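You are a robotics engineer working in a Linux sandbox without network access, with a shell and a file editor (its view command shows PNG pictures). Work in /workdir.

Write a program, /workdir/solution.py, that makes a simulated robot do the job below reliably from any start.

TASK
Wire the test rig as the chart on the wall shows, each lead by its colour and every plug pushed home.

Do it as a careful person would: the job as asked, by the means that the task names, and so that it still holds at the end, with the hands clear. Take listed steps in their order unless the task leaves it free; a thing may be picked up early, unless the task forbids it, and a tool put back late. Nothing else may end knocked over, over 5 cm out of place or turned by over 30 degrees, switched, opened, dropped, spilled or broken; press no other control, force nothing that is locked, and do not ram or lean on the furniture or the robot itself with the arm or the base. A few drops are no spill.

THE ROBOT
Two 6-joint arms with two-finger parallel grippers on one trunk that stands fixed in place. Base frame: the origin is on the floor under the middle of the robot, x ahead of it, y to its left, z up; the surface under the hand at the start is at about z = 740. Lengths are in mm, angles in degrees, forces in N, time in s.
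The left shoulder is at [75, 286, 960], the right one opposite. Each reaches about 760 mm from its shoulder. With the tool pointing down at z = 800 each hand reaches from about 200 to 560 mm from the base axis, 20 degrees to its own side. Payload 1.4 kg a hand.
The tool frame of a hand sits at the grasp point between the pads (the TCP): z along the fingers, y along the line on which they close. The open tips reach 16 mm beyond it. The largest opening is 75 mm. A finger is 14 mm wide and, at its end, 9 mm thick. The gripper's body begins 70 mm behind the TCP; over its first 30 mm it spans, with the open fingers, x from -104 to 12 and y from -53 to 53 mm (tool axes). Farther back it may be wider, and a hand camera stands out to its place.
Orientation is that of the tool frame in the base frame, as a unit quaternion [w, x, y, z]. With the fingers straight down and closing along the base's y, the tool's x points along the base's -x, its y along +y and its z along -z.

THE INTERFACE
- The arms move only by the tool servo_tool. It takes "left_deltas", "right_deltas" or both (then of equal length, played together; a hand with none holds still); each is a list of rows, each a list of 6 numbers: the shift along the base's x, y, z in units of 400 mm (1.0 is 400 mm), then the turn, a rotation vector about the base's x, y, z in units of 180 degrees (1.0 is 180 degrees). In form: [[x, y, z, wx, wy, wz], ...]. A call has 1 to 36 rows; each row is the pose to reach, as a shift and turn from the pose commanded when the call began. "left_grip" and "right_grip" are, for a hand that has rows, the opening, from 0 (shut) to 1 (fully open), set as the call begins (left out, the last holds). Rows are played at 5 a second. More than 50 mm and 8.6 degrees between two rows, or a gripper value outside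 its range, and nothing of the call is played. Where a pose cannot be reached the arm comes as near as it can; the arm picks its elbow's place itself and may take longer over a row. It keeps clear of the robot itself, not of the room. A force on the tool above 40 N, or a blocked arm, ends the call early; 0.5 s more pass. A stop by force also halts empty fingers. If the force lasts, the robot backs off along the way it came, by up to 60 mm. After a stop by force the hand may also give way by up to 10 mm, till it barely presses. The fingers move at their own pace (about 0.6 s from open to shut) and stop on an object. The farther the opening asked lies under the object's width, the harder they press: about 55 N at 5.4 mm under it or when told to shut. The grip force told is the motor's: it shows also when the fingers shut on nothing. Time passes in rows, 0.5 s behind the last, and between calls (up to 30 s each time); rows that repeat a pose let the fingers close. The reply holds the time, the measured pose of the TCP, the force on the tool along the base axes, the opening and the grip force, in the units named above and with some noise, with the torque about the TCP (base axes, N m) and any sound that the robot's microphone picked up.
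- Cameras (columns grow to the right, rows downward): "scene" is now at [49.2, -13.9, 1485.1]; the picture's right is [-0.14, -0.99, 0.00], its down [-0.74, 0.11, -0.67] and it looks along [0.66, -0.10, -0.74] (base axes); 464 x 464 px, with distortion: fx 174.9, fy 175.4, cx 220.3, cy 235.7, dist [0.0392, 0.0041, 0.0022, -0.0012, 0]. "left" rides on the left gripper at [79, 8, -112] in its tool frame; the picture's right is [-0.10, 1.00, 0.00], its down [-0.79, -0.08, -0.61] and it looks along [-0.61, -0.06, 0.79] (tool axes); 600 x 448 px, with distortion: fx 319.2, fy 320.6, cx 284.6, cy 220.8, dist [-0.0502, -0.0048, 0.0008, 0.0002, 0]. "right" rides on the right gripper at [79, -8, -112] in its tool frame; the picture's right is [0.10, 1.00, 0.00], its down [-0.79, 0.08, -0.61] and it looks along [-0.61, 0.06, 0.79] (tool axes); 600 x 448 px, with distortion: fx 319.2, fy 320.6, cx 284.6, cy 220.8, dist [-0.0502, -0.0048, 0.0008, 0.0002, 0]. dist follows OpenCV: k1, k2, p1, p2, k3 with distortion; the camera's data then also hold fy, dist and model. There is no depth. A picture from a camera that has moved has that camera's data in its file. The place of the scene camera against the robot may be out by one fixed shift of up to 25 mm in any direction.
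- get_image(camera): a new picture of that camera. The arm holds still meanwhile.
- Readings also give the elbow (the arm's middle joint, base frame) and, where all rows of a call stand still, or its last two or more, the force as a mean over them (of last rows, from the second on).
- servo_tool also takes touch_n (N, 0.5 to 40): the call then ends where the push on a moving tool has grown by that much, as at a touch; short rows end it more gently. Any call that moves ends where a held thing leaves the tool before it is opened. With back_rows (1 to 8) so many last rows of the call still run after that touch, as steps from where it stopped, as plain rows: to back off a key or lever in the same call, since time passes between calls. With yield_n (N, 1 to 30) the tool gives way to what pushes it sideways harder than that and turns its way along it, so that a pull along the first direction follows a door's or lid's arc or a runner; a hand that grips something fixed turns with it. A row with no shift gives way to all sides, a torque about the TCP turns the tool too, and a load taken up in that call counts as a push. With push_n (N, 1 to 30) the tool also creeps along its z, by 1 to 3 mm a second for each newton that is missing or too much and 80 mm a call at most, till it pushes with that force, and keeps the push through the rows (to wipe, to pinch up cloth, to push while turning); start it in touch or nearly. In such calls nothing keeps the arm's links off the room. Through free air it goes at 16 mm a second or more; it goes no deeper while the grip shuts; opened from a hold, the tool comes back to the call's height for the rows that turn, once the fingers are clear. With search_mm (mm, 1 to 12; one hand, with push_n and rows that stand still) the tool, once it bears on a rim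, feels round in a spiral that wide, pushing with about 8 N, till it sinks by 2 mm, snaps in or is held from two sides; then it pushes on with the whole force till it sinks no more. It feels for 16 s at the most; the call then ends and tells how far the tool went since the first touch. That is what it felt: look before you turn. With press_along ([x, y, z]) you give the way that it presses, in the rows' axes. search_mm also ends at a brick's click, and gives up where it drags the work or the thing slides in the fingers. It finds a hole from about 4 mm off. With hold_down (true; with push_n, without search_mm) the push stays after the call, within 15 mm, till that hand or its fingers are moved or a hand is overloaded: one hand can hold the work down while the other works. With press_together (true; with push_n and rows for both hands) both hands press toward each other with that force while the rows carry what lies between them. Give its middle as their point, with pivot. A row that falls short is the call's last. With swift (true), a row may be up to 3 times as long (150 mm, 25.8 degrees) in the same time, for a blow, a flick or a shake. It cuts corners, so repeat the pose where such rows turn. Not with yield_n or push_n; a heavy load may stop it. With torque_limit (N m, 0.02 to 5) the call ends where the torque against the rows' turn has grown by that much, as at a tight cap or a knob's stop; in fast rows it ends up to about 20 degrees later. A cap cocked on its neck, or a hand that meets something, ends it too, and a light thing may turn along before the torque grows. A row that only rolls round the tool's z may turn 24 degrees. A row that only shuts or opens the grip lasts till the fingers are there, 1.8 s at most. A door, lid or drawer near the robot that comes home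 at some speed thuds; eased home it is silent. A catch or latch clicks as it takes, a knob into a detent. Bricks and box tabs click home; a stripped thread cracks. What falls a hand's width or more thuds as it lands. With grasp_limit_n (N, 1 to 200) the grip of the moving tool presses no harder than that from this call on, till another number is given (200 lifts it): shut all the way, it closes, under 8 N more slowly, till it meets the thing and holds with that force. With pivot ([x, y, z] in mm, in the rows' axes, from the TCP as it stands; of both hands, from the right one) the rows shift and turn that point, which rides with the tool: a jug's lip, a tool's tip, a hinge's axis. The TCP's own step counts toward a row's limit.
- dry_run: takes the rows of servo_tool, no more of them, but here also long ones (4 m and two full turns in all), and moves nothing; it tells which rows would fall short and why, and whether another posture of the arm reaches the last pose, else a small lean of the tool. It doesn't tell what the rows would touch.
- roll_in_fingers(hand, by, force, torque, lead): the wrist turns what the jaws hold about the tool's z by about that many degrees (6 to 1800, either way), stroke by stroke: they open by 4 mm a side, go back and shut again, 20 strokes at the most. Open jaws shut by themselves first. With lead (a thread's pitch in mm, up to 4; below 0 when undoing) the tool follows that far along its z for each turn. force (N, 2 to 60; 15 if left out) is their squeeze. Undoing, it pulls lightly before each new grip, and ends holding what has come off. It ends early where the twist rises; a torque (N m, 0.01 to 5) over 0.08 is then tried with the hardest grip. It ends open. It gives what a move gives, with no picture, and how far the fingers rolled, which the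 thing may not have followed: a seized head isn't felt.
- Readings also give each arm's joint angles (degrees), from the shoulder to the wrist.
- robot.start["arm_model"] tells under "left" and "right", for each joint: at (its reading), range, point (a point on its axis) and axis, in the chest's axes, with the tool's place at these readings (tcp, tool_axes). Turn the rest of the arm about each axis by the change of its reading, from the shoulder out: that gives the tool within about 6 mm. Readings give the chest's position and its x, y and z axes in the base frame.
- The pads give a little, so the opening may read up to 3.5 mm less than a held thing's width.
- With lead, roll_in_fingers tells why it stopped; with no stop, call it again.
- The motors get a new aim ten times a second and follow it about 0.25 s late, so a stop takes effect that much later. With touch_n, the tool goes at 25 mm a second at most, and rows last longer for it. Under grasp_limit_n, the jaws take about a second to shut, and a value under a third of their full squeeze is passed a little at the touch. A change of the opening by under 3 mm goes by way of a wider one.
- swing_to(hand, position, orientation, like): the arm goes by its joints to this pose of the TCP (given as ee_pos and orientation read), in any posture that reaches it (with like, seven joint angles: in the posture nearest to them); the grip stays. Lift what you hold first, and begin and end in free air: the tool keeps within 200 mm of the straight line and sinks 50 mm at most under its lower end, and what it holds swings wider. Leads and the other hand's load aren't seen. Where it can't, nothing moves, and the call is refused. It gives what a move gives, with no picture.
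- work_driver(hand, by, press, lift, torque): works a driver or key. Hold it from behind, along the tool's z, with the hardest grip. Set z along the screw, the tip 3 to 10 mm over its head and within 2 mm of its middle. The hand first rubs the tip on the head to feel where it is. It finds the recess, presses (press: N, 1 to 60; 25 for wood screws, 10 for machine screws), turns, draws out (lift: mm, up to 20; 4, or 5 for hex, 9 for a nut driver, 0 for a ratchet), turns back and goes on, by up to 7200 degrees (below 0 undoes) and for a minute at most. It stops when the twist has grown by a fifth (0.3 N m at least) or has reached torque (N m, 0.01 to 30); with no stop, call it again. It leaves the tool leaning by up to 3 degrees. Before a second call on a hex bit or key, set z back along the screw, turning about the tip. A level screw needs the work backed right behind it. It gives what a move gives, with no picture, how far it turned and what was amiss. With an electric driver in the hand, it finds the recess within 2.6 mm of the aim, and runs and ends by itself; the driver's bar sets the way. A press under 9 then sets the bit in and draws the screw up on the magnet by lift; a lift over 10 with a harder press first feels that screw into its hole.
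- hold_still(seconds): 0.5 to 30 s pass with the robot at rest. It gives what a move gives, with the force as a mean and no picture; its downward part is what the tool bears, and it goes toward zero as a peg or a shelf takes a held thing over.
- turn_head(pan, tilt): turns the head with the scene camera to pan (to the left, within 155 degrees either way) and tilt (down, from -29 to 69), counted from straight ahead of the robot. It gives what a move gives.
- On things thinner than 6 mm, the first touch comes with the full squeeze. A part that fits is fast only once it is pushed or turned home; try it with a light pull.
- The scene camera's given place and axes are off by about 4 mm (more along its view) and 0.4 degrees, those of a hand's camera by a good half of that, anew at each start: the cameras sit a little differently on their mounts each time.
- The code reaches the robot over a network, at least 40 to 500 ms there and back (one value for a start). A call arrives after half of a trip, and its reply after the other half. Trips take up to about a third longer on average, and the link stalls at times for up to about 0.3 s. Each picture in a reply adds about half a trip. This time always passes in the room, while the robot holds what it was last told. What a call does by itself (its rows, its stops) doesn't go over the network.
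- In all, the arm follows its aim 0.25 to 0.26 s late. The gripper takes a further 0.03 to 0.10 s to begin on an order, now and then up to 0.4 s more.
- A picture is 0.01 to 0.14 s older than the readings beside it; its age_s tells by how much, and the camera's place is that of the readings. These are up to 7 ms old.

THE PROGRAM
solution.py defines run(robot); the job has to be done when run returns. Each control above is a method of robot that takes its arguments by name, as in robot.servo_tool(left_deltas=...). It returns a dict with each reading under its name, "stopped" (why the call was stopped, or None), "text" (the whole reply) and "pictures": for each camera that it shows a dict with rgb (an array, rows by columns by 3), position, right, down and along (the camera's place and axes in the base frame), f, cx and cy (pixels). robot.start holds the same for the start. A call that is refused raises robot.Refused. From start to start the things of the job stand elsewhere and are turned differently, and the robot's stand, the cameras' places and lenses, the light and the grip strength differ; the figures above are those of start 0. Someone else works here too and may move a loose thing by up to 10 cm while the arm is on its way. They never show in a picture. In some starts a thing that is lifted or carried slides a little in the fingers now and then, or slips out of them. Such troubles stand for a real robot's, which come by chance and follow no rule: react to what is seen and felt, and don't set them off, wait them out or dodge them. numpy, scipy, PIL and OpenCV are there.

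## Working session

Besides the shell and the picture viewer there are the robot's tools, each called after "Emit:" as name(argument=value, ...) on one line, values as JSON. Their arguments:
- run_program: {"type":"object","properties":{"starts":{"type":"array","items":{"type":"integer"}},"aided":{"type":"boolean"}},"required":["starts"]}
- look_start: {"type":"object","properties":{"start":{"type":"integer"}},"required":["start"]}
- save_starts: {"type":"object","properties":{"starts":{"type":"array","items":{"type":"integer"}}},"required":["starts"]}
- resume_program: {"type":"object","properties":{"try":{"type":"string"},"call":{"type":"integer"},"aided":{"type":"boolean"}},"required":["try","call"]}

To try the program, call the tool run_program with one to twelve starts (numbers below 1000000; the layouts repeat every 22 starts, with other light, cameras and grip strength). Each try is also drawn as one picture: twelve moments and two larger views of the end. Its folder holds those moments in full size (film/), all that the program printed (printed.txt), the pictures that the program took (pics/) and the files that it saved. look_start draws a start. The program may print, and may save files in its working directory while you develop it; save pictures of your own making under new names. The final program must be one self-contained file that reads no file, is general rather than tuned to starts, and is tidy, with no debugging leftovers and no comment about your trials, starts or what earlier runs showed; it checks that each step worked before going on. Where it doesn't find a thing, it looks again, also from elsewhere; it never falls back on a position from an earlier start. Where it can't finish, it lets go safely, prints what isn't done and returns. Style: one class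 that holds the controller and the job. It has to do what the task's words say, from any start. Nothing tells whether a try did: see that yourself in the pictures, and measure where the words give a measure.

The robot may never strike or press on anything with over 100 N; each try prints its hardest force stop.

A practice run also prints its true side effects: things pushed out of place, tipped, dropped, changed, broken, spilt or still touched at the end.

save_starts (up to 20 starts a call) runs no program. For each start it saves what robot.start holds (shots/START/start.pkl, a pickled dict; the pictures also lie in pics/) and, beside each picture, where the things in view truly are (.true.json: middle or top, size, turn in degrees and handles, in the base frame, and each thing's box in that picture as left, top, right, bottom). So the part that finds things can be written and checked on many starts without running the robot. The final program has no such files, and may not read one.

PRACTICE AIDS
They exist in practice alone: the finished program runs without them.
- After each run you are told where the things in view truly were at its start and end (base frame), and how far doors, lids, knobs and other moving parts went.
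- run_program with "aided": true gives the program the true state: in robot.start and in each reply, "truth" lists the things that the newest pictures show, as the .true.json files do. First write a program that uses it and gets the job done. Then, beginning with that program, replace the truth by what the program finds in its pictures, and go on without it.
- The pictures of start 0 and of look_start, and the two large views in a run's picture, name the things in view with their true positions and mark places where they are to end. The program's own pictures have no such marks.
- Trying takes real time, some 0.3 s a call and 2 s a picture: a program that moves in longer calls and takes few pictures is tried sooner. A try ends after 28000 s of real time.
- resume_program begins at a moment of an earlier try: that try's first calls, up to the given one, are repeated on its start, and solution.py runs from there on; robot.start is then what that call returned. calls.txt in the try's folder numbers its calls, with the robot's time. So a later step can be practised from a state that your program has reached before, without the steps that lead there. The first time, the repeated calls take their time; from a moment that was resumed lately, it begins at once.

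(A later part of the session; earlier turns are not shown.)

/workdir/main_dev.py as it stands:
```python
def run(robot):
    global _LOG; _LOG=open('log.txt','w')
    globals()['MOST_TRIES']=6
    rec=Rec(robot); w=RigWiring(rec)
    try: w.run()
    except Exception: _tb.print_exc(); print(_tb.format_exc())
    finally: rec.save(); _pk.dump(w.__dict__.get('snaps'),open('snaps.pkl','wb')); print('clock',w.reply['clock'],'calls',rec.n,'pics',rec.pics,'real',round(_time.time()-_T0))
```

```bash
cd /workdir && ls && wc -l part1.py part2.py dev.py main_dev.py && cat mk.sh
```

```text
an1.py
an2.py
armfit.py
ba.py
ba2.py
ba3.py
base.py
col.py
dev.py
ed.py
fcal.py
fing.py
job1.py
job2.py
job2b.py
job2c.py
job3.py
job4.py
job5.py
job6.py
kin.py
lg.sh
main_dev.py
mk.sh
mos.py
off.py
old
part1.py
part2.py
pics
runs
s1.py
shots
solution.py
start0
t1.py
t10.py
t11.py
t12.py
t13.py
t14.py
t15.py
t16.py
t17.py
t18.py
t19.py
t2.py
t20.py
t21.py
t22.py
t23.py
t24.py
t25.py
t26.py
t27.py
t28.py
t29.py
t3.py
t30.py
t31.py
t32.py
t33.py
t34.py
t35.py
t36.py
t37.py
t38.py
t39.py
t4.py
t40.py
t41.py
t42.py
t43.py
t44.py
t45.py
t46.py
t47.py
t48.py
t49.py
t5.py
t50.py
t51.py
t6.py
t7.py
t8.py
t9.py
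tmp
tools.py
  943 part1.py
  631 part2.py
   40 dev.py
    7 main_dev.py
 1621 total
#!/bin/bash
cd /workdir && cat part1.py part2.py dev.py main_dev.py > solution.py && python -c "import ast;ast.parse(open('solution.py').read())" && echo built
```

```bash
cd /workdir && cat part1.py
```

```text
"""Wire the test rig as its wall chart shows.

All planning is done in the rig's frame: the origin is the middle socket of
the hub, x points into the rig, y to the left and z up (mm and degrees).
The hand cameras measure the rig, the plugs and the fingers by fitting edge
models, and these fits keep a model of the arms' reading errors up to date.
"""
import itertools
from collections import Counter
from types import SimpleNamespace

import cv2
import numpy as np
from scipy.spatial.transform import Rotation

SIDE = {"left": 1, "right": -1}

# The rig, from left to right as on the chart: name, y and kind of each socket.
PORTS = [("POWER", 120.0, "barrel"), ("A", 80.0, "square"), ("B", 40.0, "square"),
         ("C", 0.0, "square"), ("D", -40.0, "square"), ("USB", -80.0, "usb"),
         ("SOUND", -120.0, "jack")]
DEVICES = [("BATTERY", 372.0, "barrel"), ("JOYSTICK", 290.3, "square"),
           ("SONAR", 208.5, "square"), ("SERVO", -208.5, "square"),
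           ("CAMERA", -290.3, "usb"), ("SPEAKER", -372.0, "jack")]
HUB_FACE = (147.4, -33.4, 31.7)       # half width, lower edge, upper edge
DEVICE_FACE = (34.4, -34.7, 32.1)
RIG_DEPTH = 69.8
RAIL_EDGE = (-6.0, 410.0, -38.0)      # the front edge of the plate under the boxes: x, half length, z
MAT_Z = -43.0
WALL_X = 85.0

# Plugs. A plug's frame sits in the middle of its body, with x toward the tip.
KINDS = {"square": SimpleNamespace(hole=(12.4, 8.9), tip=13.0, width=17.0, round=False),
         "usb": SimpleNamespace(hole=(12.8, 5.3), tip=9.0, width=17.0, round=False),
         "barrel": SimpleNamespace(hole=(6.1, 6.1), tip=10.0, width=13.0, round=True),
         "jack": SimpleNamespace(hole=(4.1, 4.1), tip=14.0, width=13.0, round=True)}
HALF_LENGTH = 13.0
HALF_HEIGHT = 6.5
SLEEVE = 10.0
REST_Z = MAT_Z + HALF_HEIGHT          # the middle of a lying plug
LEAD_REACH = 340.0                    # about as far as a loose plug lies from its mate
TOW = 100.0                           # how far a badly lying plug is pulled by its lead
CAUGHT = 2.8                          # a tip that goes this deep has found its socket
HOME_GAP = 1.4                        # a plug that seems to stand out more is pushed once more
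MOST_GAP = 2.3                        # and after that, it may seem to stand out this much
MOST_TRIES = 8                        # for each socket

# Colours as log(red / green) and log(blue / green), counted from the mat's.
TINTS = {"red": (1.6, -0.07), "yellow": (0.45, -1.8), "green": (-0.55, -0.39),
         "blue": (-0.54, 1.04), "purple": (0.72, 1.15), "white": (0.18, 0.17)}

# The chart on the wall: its middle, and from there (y, z) its pins and the ends of its lines.
CHART = np.array([WALL_X, 0.0, 230.0])
CHART_PINS = np.array([(218.3, 120.2), (-218.3, 120.2), (-218.3, -120.2), (218.3, -120.2)])
CHART_PORTS = [(162.3 - 54.1 * i, 16.0) for i in range(len(PORTS))]
CHART_DEVICES = [(185.3 - 74.1 * i, -57.0) for i in range(len(DEVICES))]

# The outline of a finger in the tool frame, y counted from its inner face.
FINGER_BACK = [(6.0, 2.9, 13.2), (6.7, 7.6, -14.8), (7.5, 19.4, -44.8)]
FINGER_FRONT = [(-6.0, 0.0, 12.8), (-23.5, 0.7, -4.6), (-45.0, 2.6, -25.2)]
FINGER_END = [(6.0, 0.7, 14.7), (6.0, 1.8, 14.7)]
FINGERTIP = np.array([0.0, 0.0, 14.0])
FULL_OPENING = 75.0

# A hand that is open for a plug: its fingers, body, camera and wrist, each by
# its cross-sections (z, from x, to x, half width).
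HAND_SHAPE = [[(15, -6, 6, 18), (-12, -30, 7, 27), (-32, -51, 7, 35), (-50, -94, 8, 40), (-70, -100, 10, 37)],
              [(-65, -70, -16, 52), (-115, -70, -16, 52)],
              [(-106, 60, 88, 15), (-126, -20, 102, 15)],
              [(-100, -35, 15, 30), (-190, -35, 35, 35)]]
HAND_BOX = list(itertools.product((-104, 12), (-53, 53), (-70, -100)))
STAND = (168.0, 824.0, 36.0)          # the beam of the robot's stand (base frame): front, middle z, half height
STAND_ROOM = 35.0                     # a plug that lies nearer to the beam is hard to take
TRAVEL_Z = 60.0

# The arms: the joints that move and their stiffness (N m / rad). Then, in degrees: how far
# a command has to lead each to overcome its friction, half its play, and how far it droops
# unread for each metre of the lever on which the hand's weight acts.
JOINTS = [0, 1, 3, 4, 5, 6]
STIFFNESS = np.array([80.0, 80.0, 80.0, 10.0, 10.0, 10.0])
WRIST_YAW = 4
FRICTION = np.array([0.24, 0.65, 0.5, 0.25, 0.38, 0.25])
PLAY = np.array([0.15, 0.01, 0.01, 0.04, 0.05, 0.04])
DROOP = np.array([0.0, 1.2, 0.0, 3.0, 10.0, 1.0])
HAND_MIDDLE = np.array([-10.0, 0.0, -100.0])
FLEX = 0.05                           # the share of a joint's strain that its reading misses


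class Trouble(Exception):
    """A step did not work out."""


def pose(shift=(0, 0, 0), turn=(0, 0, 0)):
    """The 4x4 pose with this position and rotation vector."""
    result = np.eye(4)
    result[:3, :3] = Rotation.from_rotvec(np.asarray(turn, float), degrees=True).as_matrix()
    result[:3, 3] = shift
    return result


def tool_pose(position, yaw=0.0, lean=0.0):
    """A hand that points down, leans its fingers ahead and is turned by yaw."""
    return pose(position, (0, 0, yaw)) @ pose(turn=(0, 180 - lean, 0))


def difference(to, start):
    """The shift and rotation vector that lead from one pose to another."""
    turn = Rotation.from_matrix(to[:3, :3] @ start[:3, :3].T).as_rotvec(degrees=True)
    return np.r_[to[:3, 3] - start[:3, 3], turn]


def carry(frame, points):
    """Points given in a frame, expressed in that frame's parent."""
    return np.asarray(points, float) @ frame[:3, :3].T + frame[:3, 3]


def rigid(axes, position):
    """The pose nearest to these slightly noisy axes (columns)."""
    left, _, right = np.linalg.svd(axes)
    result = pose(position)
    result[:3, :3] = left @ right
    return result


def edge(start, end, count, bright=(0, 0, 0)):
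    """Samples of a straight edge: point, step to the next, and the brighter side if known."""
    step = (np.asarray(end, float) - start) / count
    points = start + np.outer(np.arange(count) + 0.5, step)
    return np.hstack([points, np.tile(np.r_[step, bright], (count, 1))])


def ramp(value, low, high):
    """0 at low and beyond, 1 at high and beyond."""
    return np.clip((value - low) / (high - low), 0.0, 1.0)


def heading(frame):
    """The direction of a frame's x axis, seen from above."""
    return np.degrees(np.arctan2(frame[1, 0], frame[0, 0]))


def lean_of(tool):
    """How far a hand that faces the rig leans its fingers ahead."""
    return np.degrees(np.arctan2(tool[0, 2], -tool[2, 2]))


inverse = np.linalg.inv


class RigWiring:
    """The controller and the job."""

    def __init__(self, robot):
        self.robot = robot
        self.reply = robot.start
        # The robot's base in the rig's frame (x, y, z, yaw), then for each arm the
        # lasting and the passing part of its joints' reading errors.
        self.state = np.zeros(28)
        self.doubt = np.diag(np.r_[[25.0, 25.0, 6.0, 3.0],
                                   np.tile([1.5, 1.5, 1.5, 2.0, 2.0, 2.5] + [0.25] * 6, 2)] ** 2)
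        self.arms = {hand: self.make_arm(hand, 4 + 12 * i) for i, hand in enumerate(SIDE)}
        self.rig_edges = self.make_rig_edges()
        self.hand_points = self.make_hand_points()
        self.busy = None          # the arm that is not parked
        self.leads = {}           # colour: its device and its port, as the chart shows
        self.loose = {}           # colour: its plugs as last seen on the mat
        self.plugged = {}         # socket: the colour of the plug in it
        self.seated = {}          # socket whose plug is home: the gap at which it no longer would be
        self.snapped = False      # whether a plug was heard to snap home
        self.popped = False       # whether a plug was heard to come out
        self.failures = Counter()

    # ------------------------------------------------------------ kinematics

    def make_arm(self, hand, first):
        start = self.robot.start
        model = start["arm_model"][hand]
        chest = rigid(np.array(start["chest axes"], float).T, start["chest position"])
        axes = np.array(model["axis"], float)[JOINTS] @ chest[:3, :3].T
        at = np.array(model["at"], float)[JOINTS]
        arm = SimpleNamespace(
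            hand=hand, at=at, q=at, link=at, aim=at, seen_at=at,
            limits=np.array(model["range"], float)[JOINTS].T,
            points=carry(chest, np.array(model["point"])[JOINTS]),
            axes=axes / np.linalg.norm(axes, axis=1, keepdims=True),
            tool=chest @ rigid(np.array(model["tool_axes"], float).T, model["tcp"]),
            lasting=slice(first, first + 6), passing=slice(first + 6, first + 12),
            leads=np.outer((-1, 1), FRICTION + PLAY), adrift=False, ready=False,
            opening=start[hand + "_grip_width"], held=None)
        arm.command = arm.tool
        arm.told_mount = inverse(self.read_tool(hand)) @ self.read_camera(start["pictures"][hand])
        arm.mount = arm.told_mount
        return arm

    def read_tool(self, hand):
        w, x, y, z = self.reply[hand + "_orientation"]
        return rigid(Rotation.from_quat([x, y, z, w]).as_matrix(), self.reply[hand + "_ee_pos"])

    @staticmethod
    def read_camera(picture):
        axes = np.array([picture["right"], picture["down"], picture["along"]], float).T
        return rigid(axes, picture["position"])

    @staticmethod
    def forward(arm, q):
        """The tool's pose in the base frame, and its change per degree of each joint."""
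        turns = Rotation.from_rotvec(arm.axes * (q - arm.at)[:, None], degrees=True).as_matrix()
        turn, shift, axes, points = np.eye(3), np.zeros(3), [], []
        for step, axis, point in zip(turns, arm.axes, arm.points):
            axes.append(turn @ axis)
            points.append(turn @ point + shift)
            shift = shift + turn @ (point - step @ point)
            turn = turn @ step
        tool = np.eye(4)
        tool[:3, :3], tool[:3, 3] = turn, shift
        tool = tool @ arm.tool
        sweep = np.radians(np.cross(axes, tool[:3, 3] - np.array(points)))
        return tool, np.vstack([sweep.T, np.transpose(axes)])

    def solve(self, arm, goal, q, margin=0.0, mm_per_degree=3.0):
        """Joint angles near q for a pose in the base frame, and by how much they miss it."""
        weight = np.repeat([1.0, mm_per_degree], 3)
        low, high = arm.limits[0] + margin, arm.limits[1] - margin
        for _ in range(30):
            tool, jacobian = self.forward(arm, q)
            miss = difference(goal, tool) * weight
            if np.linalg.norm(miss) < 0.02:
                break
            jacobian = jacobian * weight[:, None]
            step = np.linalg.solve(jacobian.T @ jacobian + 0.02 * np.eye(6), jacobian.T @ miss)
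            q = np.clip(q + step * min(1.0, 20.0 / np.abs(step).max()), low, high)
        return q, np.linalg.norm(miss)

    def base(self):
        return pose(self.state[:3], (0, 0, self.state[3]))

    def offset(self, arm, q):
        """How far the joints truly are from their readings in this posture."""
        tool, jacobian = self.forward(arm, q)
        lever = np.degrees(jacobian[2]) + np.cross(jacobian[3:].T, tool[:3, :3] @ HAND_MIDDLE)[:, 2]
        return self.state[arm.lasting] + self.state[arm.passing] - DROOP * lever / 1000

    def angles(self, arm):
        """Where the joints truly are."""
        return arm.link + self.offset(arm, arm.q) - FLEX * (arm.aim - arm.q)

    def tool(self, arm):
        """Where the tool truly is, in the rig's frame."""
        return self.base() @ self.forward(arm, self.angles(arm))[0]

    def posture(self, arm, goal, margin=4.0):
        """The joint readings at which the tool is truly at the goal; None if out of reach."""
        goal = inverse(self.base()) @ goal
        dx, dy = goal[:2, 3] - arm.points[0, :2]
        bearing = np.degrees(np.arctan2(dy, dx))
        yaw = np.degrees(np.arctan2(-goal[0, 1], goal[1, 1]))
        twist = (yaw - bearing + 180) % 360 - 180
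        guess = np.array([bearing * arm.axes[0, 2], 30, 100, 30, 90,
                          np.clip(twist, -110, 110) * SIDE[arm.hand]])
        q, miss = self.solve(arm, goal, guess, margin)
        return q - self.offset(arm, q) if miss < 0.5 else None

    def sensitivity(self, arm):
        """How the tool's true pose depends on the state."""
        base = self.base()
        tool, jacobian = self.forward(arm, self.angles(arm))
        result = np.zeros((6, len(self.state)))
        result[:3, :3] = np.eye(3)
        result[:3, 3] = np.radians(np.cross([0, 0, 1], base[:3, :3] @ tool[:3, 3]))
        result[5, 3] = 1.0
        jacobian = np.kron(np.eye(2), base[:3, :3]) @ jacobian
        result[:, arm.lasting] = result[:, arm.passing] = jacobian
        return result

    def age_errors(self, arm):
        """The passing errors fade as the arm moves on from where they were measured."""
        keep = np.ones(len(self.state))
        keep[arm.passing] = 0.9 * np.exp(-np.linalg.norm(arm.q - arm.seen_at) / 60.0)
        self.state *= keep
        self.doubt = self.doubt * np.outer(keep, keep) + np.diag(0.25 ** 2 * (1 - keep ** 2))
        arm.seen_at = arm.q

    def learn(self, sensitivity, change, doubt_after):
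        """Take a measured correction of some function of the state into the state."""
        before = sensitivity @ self.doubt @ sensitivity.T
        gain = self.doubt @ sensitivity.T @ inverse(before)
        self.state += gain @ change
        self.doubt -= gain @ (before - doubt_after) @ gain.T
        self.doubt = (self.doubt + self.doubt.T) / 2

    # ---------------------------------------------------------------- motion

    def play(self, arm, aims, opening=None):
        """Command a series of joint angles, one row each."""
        if arm.adrift:
            self.regain(arm)
        poses, last = [], arm.aim
        for aim in aims:
            aim = self.off_stand(arm, aim)
            span = difference(self.forward(arm, aim)[0], self.forward(arm, last)[0])
            count = int(max(np.linalg.norm(span[:3]) / 44, np.linalg.norm(span[3:]) / 7.5)) + 1
            poses += [self.forward(arm, last + (aim - last) * (i + 1) / count)[0]
                      for i in range(count)]
            last = aim
        for first in range(0, len(poses), 36):
            part = poses[first:first + 36]
            rows = [(difference(p, arm.command) / np.repeat([400.0, 180.0], 3)).tolist()
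                    for p in part]
            call = {arm.hand + "_deltas": rows}
            if opening is not None and first == 0:
                call[arm.hand + "_grip"] = opening / FULL_OPENING
            self.take_reply(arm, self.robot.servo_tool(**call))
            arm.command, arm.aim = part[-1], last
            stopped = self.reply["stopped"] or ("out of reach" in self.reply["text"] and "out of reach")
            if stopped:
                self.regain(arm)
                raise Trouble("the arm was stopped: %s" % stopped)
< truncated lines 318-683 >
..., None)
        for yaw in np.arange(-15, 15.1, 1.5):
            turn = pose(turn=(0, 0, yaw))
            flat = self.sample(layers.astype(np.float32), self.pixels(view, carry(turn, grid)))
            _, score, _, at = cv2.minMaxLoc(cv2.matchTemplate(flat, template, cv2.TM_CCORR))
            if score > best[0]:
                best = (score, turn @ pose(grid[at[::-1]] - grid[corner]))
        return best[0] / template[template > 0].sum(), best[1]

    def find_rig_from_head(self):
        """Place the robot roughly in the rig's frame."""
        for pan, tilt in ((0, 55), (-10, 45), (12, 50)):
            self.robot.turn_head(pan=pan, tilt=tilt)
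            picture = self.robot.get_image(camera="scene")["pictures"]["scene"]
            score, rig = self.match_rig(self.make_view(picture, self.base() @ self.read_camera(picture)))
            if score > 0.3:
                self.state[:4] = difference(inverse(rig) @ self.base(), np.eye(4))[[0, 1, 2, 5]]
                return
        raise Trouble("the rig was not found")

    def spot_sockets(self, view):
        """The hub's sockets as a row of dark spots: their places in the rig and their pixels."""
        grey = view.soft.mean(2)
        dark = 1 - grey / cv2.morphologyEx(grey, cv2.MORPH_CLOSE, np.ones((21, 21), np.uint8))
        _, labels, sizes, spots = cv2.connectedComponentsWithStats(((dark > 0.25) * view.free).astype(np.uint8))
        depth = np.bincount(labels.ravel(), dark.ravel()) / sizes[:, 4]
        solid = sizes[:, 4] / (sizes[:, 2] * sizes[:, 3])
        at = self.on_plane(view, spots, 0, 0.0)[:, 1:]
        keep = (solid > 0.5) & (sizes[:, 4] > 3) & (sizes[:, 4] < 400) & (np.abs(at) < (220, 90)).all(1)
        spots, at, worth = spots[keep], at[keep], (depth * solid)[keep]
        ys = np.array([y for _, y, _ in PORTS])
        best = (0.0, [], [])
        for a, d in itertools.permutations(at, 2):
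            if 96 < a[0] - d[0] < 144 and abs(a[1] - d[1]) < 30:
                row = d + np.outer((ys - ys[4]) / (ys[1] - ys[4]), a - d)
                gaps = np.linalg.norm(row[:, None] - at, axis=2)
                hit, nearest = gaps.min(1) < 2.5 + np.abs(ys - 20) / 40, gaps.argmin(1)
                if hit.sum() >= 6 and worth[nearest[hit]].sum() > best[0]:
                    best = (worth[nearest[hit]].sum(), np.outer(ys[hit], (0, 1, 0)), spots[nearest[hit]])
        return best[1:]

    def find_rig_from_hand(self, arm, view):
        """A wide search for the rig in a hand's picture, for an arm whose errors are unknown."""
        sockets, spots = self.spot_sockets(view)
        if len(spots) == 0:
            return False
        before = self.state.copy()
        for _ in range(4):
            tool, sensitivity = self.tool(arm), self.sensitivity(arm)

            def sockets_at(change):
                moved = pose(tool[:3, 3] + change[:3], change[3:]) @ pose(-tool[:3, 3]) @ tool
                return self.project(view, carry(inverse(moved @ arm.mount), sockets)).ravel()

            now = sockets_at(np.zeros(6))
            jacobian = np.transpose([sockets_at(0.1 * step) - now for step in np.eye(6)]) * 10 @ sensitivity
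            miss = spots.ravel() - now + jacobian @ (self.state - before)
            spread = jacobian @ self.doubt @ jacobian.T + 0.25 * np.eye(len(now))
            self.state = before + self.doubt @ jacobian.T @ np.linalg.solve(spread, miss)
        view.camera = self.tool(arm) @ arm.mount
        if self.track_rig(arm, view, (3, 5, 6, 4, 3, 2, 2)):
            return True
        self.state = before
        return False

    def track_rig(self, arm, view, reaches=(6, 4, 2, 2), socket=None, sideways=False):
        """Measure the rig in a hand's picture and correct the model of the arm by it.

        A socket that is in plain view anchors the fit. Seen sideways, the boxes'
        rounded upper edges mislead, so the rail's edge stands in for them.
        """
        clear = SimpleNamespace(**vars(view))
        clear.free = view.free.copy()
        plugs = [(self.home(taken), taken[2]) for taken in self.plugged]
        if arm.held:
            plugs.append((self.tool(arm) @ arm.held.place, arm.held.kind))
        for place, kind in plugs:
            self.fill(clear.free, self.pixels(view, carry(place, self.plug_bounds(kind))), 0)
        edges = self.rig_edges[(self.rig_edges[:, 0] < 30) | (view.camera[2, 3] > 100)]
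        if sideways:
            x, y, z = RAIL_EDGE
            edges = np.vstack([edges[edges[:, 2] < 30], edge((x, -y, z), (x, y, z), 200, (1, 0, 0))])
        start = np.zeros(6)
        if socket:
            start[1:3] = self.spot_hole(clear, socket)
            edges = np.vstack([edges] + [self.hole_edges(socket)] * 3)
        place, sensitivity = inverse(view.camera), self.sensitivity(arm)
        fit = self.fit(clear, place, lambda _: edges, place @ pose(self.tool(arm)[:3, 3]),
                       sensitivity @ self.doubt @ sensitivity.T, reaches, start=start)
        view.rig, view.start = fit, start  # dev
        if fit.matched < 100 or fit.share < 0.45:
            return False
        self.learn(sensitivity, -fit.change, fit.doubt)
        view.camera = self.tool(arm) @ arm.mount
        return True

    def spot_hole(self, view, socket):
        """How far (y, z) from its expected place the dark hole of a socket is seen."""
        edges = self.hole_edges(socket)
        shifts = np.array(list(itertools.product([0.0], *[np.arange(-5, 5.1, 0.25)] * 2)))
        sides = [self.pixels(view, shifts[:, None] + edges[:, :3] + out * edges[:, 6:]) for out in (-0.5, 0.4)]
        inside, outside = (self.sample(view.soft, side).mean(2) for side in sides)
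        free = self.sample(view.free, sides[0]) * self.sample(view.free, sides[1])
        score = (np.clip(outside - inside, -0.15, 0.15) * free).mean(1)
        return shifts[np.argmax(score - 0.0008 * (shifts ** 2).sum(1)), 1:]

    def calibrate_mount(self, arm, view):
        """Find how the camera sits on its hand, from the outline of the open fingers."""
        edges = []
        for sign in (1, -1):
            for line, outward, count in ((FINGER_BACK, (0, sign, 0), 12), (FINGER_END, (0, 0, 1), 4),
                                         (FINGER_FRONT, (0, -sign, 0), 8)):
                line = (np.array(line) + (0, arm.opening / 2, 0)) * (1, sign, 1)
                edges += [edge(a, b, count, outward) for a, b in zip(line, line[1:])]
        view.free[:] = 1
        fit = self.fit(view, inverse(arm.told_mount), lambda _: np.vstack(edges), np.eye(4),
                       np.diag(np.repeat([3.0, 0.25], 3) ** 2), (14, 10, 6, 3, 2), 0.5)
        if fit.share > 0.7:
            arm.mount = inverse(fit.place)
        return fit.share > 0.7

    # ----------------------------------------------------- finding the plugs

    @staticmethod
    def home(socket, gap=0.0):
        """The pose of a plug in this socket, or drawn out of it by gap."""
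        return pose((-HALF_LENGTH - gap, socket[1], 0))

    @staticmethod
    def section(kind, grow=0.0):
        """The corners (y, z) of the cross-section of a plug's body."""
        if KINDS[kind].round:
            angles = np.radians(np.arange(0, 360, 15))
            return (HALF_HEIGHT + grow) * np.c_[np.cos(angles), np.sin(angles)]
        half = np.array([KINDS[kind].width / 2, HALF_HEIGHT]) + grow - 0.4
        return half * [(1, -1), (1, 1), (-1, 1), (-1, -1)]

    def plug_body(self, kind, grow=0.0):
        return np.array([(sign * (HALF_LENGTH + grow), y, z)
                         for sign in (1, -1) for y, z in self.section(kind, grow)])

    @staticmethod
    def plug_sleeve(grow=0.0):
        angles = np.radians(np.arange(0, 360, 30))
        return np.array([(x, (r + grow) * np.cos(a), (r + grow) * np.sin(a)) for a in angles
                         for x, r in ((-HALF_LENGTH, 4.0), (-HALF_LENGTH - SLEEVE - grow, 2.6))])

    def plug_bounds(self, kind):
        return np.vstack([self.plug_body(kind, 1.5), self.plug_sleeve(1.5)])

    def plug_edges(self, view, kind, place):
        """The edges of a plug's body that a camera sees when the plug has this pose."""
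        eye, corners, length = inverse(place)[:3, 3], self.section(kind), HALF_LENGTH - 0.25
        following = np.roll(corners, -1, 0)
        outward = (following - corners)[:, ::-1] * (1, -1)
        facing = ((eye[1:] - corners) * outward).sum(1) > 4 * np.linalg.norm(outward, axis=1)
        smooth, edges = KINDS[kind].round, []
        for i, (a, b) in enumerate(zip(corners, following)):
            if (facing[i] != facing[i - 1]) or (facing[i] and not smooth):
                edges.append(edge((1 - length, *a), (length - 1, *a), 8))
            inset = 0.0 if smooth else 0.08 * (b - a)
            for x in (length, -length):
                if facing[i] or eye[0] / x > 1:
                    edges.append(edge((x, *(a + inset)), (x, *(b - inset)), 1 if smooth else 8))
        edges = np.vstack(edges or [np.zeros((0, 9))])
        if eye[0] > 0:
            return edges
        sleeve = cv2.convexHull(self.project(view, carry(place, self.plug_sleeve(0.7))).astype(np.float32))
        pixels = self.project(view, carry(place, edges[:, :3])).tolist()
        return edges[[cv2.pointPolygonTest(sleeve, pixel, False) < 0 for pixel in pixels]]

    def match_plug(self, view, likeness, kind, places, slack):
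        """Which of these poses (camera's frame), shifted across the view, fits a colour's patch."""
        best = (-1.0, None)
        padded = cv2.copyMakeBorder(likeness.astype(np.float32), *[300] * 4, cv2.BORDER_CONSTANT)
        for place in places:
            scale = view.lens[0, 0] / place[2, 3]
            tail = [(x - HALF_LENGTH - SLEEVE, y, z) for x, y, z in itertools.product((0, -5), (-2, 2), (-2, 2))]
            tip = list(itertools.product((HALF_LENGTH, HALF_LENGTH + 9), (-6, 6), (-3, 3)))
            shapes = [self.project(view, carry(place, points)) + 300 for points in (
                self.plug_body(kind), self.plug_sleeve(), tail, self.plug_body(kind, 4.0),
                self.plug_sleeve(4.0), tip)]
            low = np.vstack(shapes).min(0).astype(int)
            size = np.vstack(shapes).max(0).astype(int) - low + 2
            masks = [np.zeros(size[::-1], np.float32) for _ in shapes]
            for mask, shape in zip(masks, shapes):
                self.fill(mask, shape - low)
            body, sleeve, tail, around, around_sleeve, tip = masks
            inside = np.maximum.reduce([body, sleeve, tail])
            outside = np.maximum(around, around_sleeve) * (1 - inside) * (1 - tip)
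            stem = inside - body
            template = (body / body.sum() * 0.8 + stem / max(stem.sum(), 1) * 0.2 - outside / outside.sum())
            room = int(slack * scale) + 1
            (left, top), (right, bottom) = low - room, low + size + room
            if min(left, top) < 0 or right > padded.shape[1] or bottom > padded.shape[0]:
                continue
            scores = cv2.matchTemplate(padded[top:bottom, left:right], template, cv2.TM_CCORR)
            _, score, _, at = cv2.minMaxLoc(scores)
            if score > best[0]:
                best = (score, pose(np.r_[(np.array(at) - room) / scale, 0]) @ place)
        return best

    def lying_plug(self, view, likeness, kind, point, yaws, spread):
        """The plug on the mat with one of these yaws, about spread from this point, if any."""
        places = [inverse(view.camera) @ pose(point, (0, 0, yaw)) for yaw in yaws]
        score, place = self.match_plug(view, likeness, kind, places, 6.0 + spread)
        if score < 0.5:
            return None
        place, eye, doubt = view.camera @ place, view.camera[:3, 3], np.array([spread, spread, 2.0])
        ray = (place[:3, 3] - eye) / doubt
        place[:3, 3] = eye + ray * doubt * ((point - eye) / doubt @ ray) / (ray @ ray)
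        plug = self.trace_plug(view, kind, place, np.diag(np.r_[doubt, 1.0, 1.0, 6.0] ** 2), (4, 3, 2, 2))
        plug.score = score + 0.3 * plug.share
        return plug

    def trace_plug(self, view, kind, place, doubt, reaches):
        """Refine the pose of a lying plug by its edges."""
        place = inverse(view.camera) @ place
        fit = self.fit(view, place, lambda p: self.plug_edges(view, kind, p), place, doubt, reaches)
        place = view.camera @ fit.place
        return SimpleNamespace(place=pose(place[:3, 3], (0, 0, heading(place))),
                               doubt=fit.doubt, share=fit.share)

    def follow_plug(self, view, colour, kind, plug):
        """Measure a lying plug again from nearer by. None if it is no longer there."""
        doubt = plug.doubt + np.diag(np.array([0.7, 0.7, 0.7, 0.5, 0.5, 1.0]) ** 2)
        tries = [self.trace_plug(view, kind, plug.place @ pose(shift), doubt, (5, 4, 3, 2, 2))
                 for shift in ((0, 0, 0), (0, 2, 0), (0, -2, 0), (0, 0, 2), (0, 0, -2))]
        best = max(tries, key=lambda found: found.share - 0.05 * np.linalg.norm(
            found.place[:3, 3] - plug.place[:3, 3]))
        return best if best.share > 0.4 and self.cover(view, colour, kind, best.place) > 0.3 else None

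    def cover(self, view, colour, kind, place):
        """How much of what is in view of a plug's body with this pose has this colour."""
        body = np.zeros_like(view.free)
        self.fill(body, self.pixels(view, carry(place, self.plug_body(kind, -0.7))))
        body = (body * view.free) > 0
        return self.likeness(view, colour)[body].mean() if body.sum() > 20 else 0.0

    def spot_plugs(self, view, colour, kind):
        """The plugs of one colour that lie on the mat in this picture, best first."""
        likeness = self.likeness(view, colour)
        for socket in self.plugged:
            self.fill(likeness, self.pixels(view, carry(self.home(socket), self.plug_bounds(socket[2]))), 0)
        thick = cv2.distanceTransform((likeness > 0.5).astype(np.uint8), cv2.DIST_L2, 5)
        rows, columns = np.nonzero((thick > 2) & (thick >= cv2.dilate(thick, np.ones((9, 9), np.uint8))))
        if len(rows) == 0:
            return []
        points = self.on_plane(view, np.c_[columns, rows], 2, REST_Z)
        radius = thick[rows, columns] * carry(inverse(view.camera), points)[:, 2] / view.lens[0, 0]
        on_mat = (points[:, 0] < -14) & (points[:, 0] > -480) & (np.abs(points[:, 1]) < 530)
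        found, tried = [], []
        for i in np.argsort(-radius):
            if not (on_mat[i] and 4.0 < radius[i] < 14) or len(tried) > 5 \
                    or any(np.linalg.norm(points[i] - other) < 12 for other in tried):
                continue
            tried.append(points[i])
            plug = self.lying_plug(view, likeness, kind, points[i], range(0, 360, 12), 5.0)
            if plug and all(np.linalg.norm(plug.place[:3, 3] - other.place[:3, 3]) > 12 for other in found):
                found.append(plug)
        return sorted(found, key=lambda plug: -plug.score)
```

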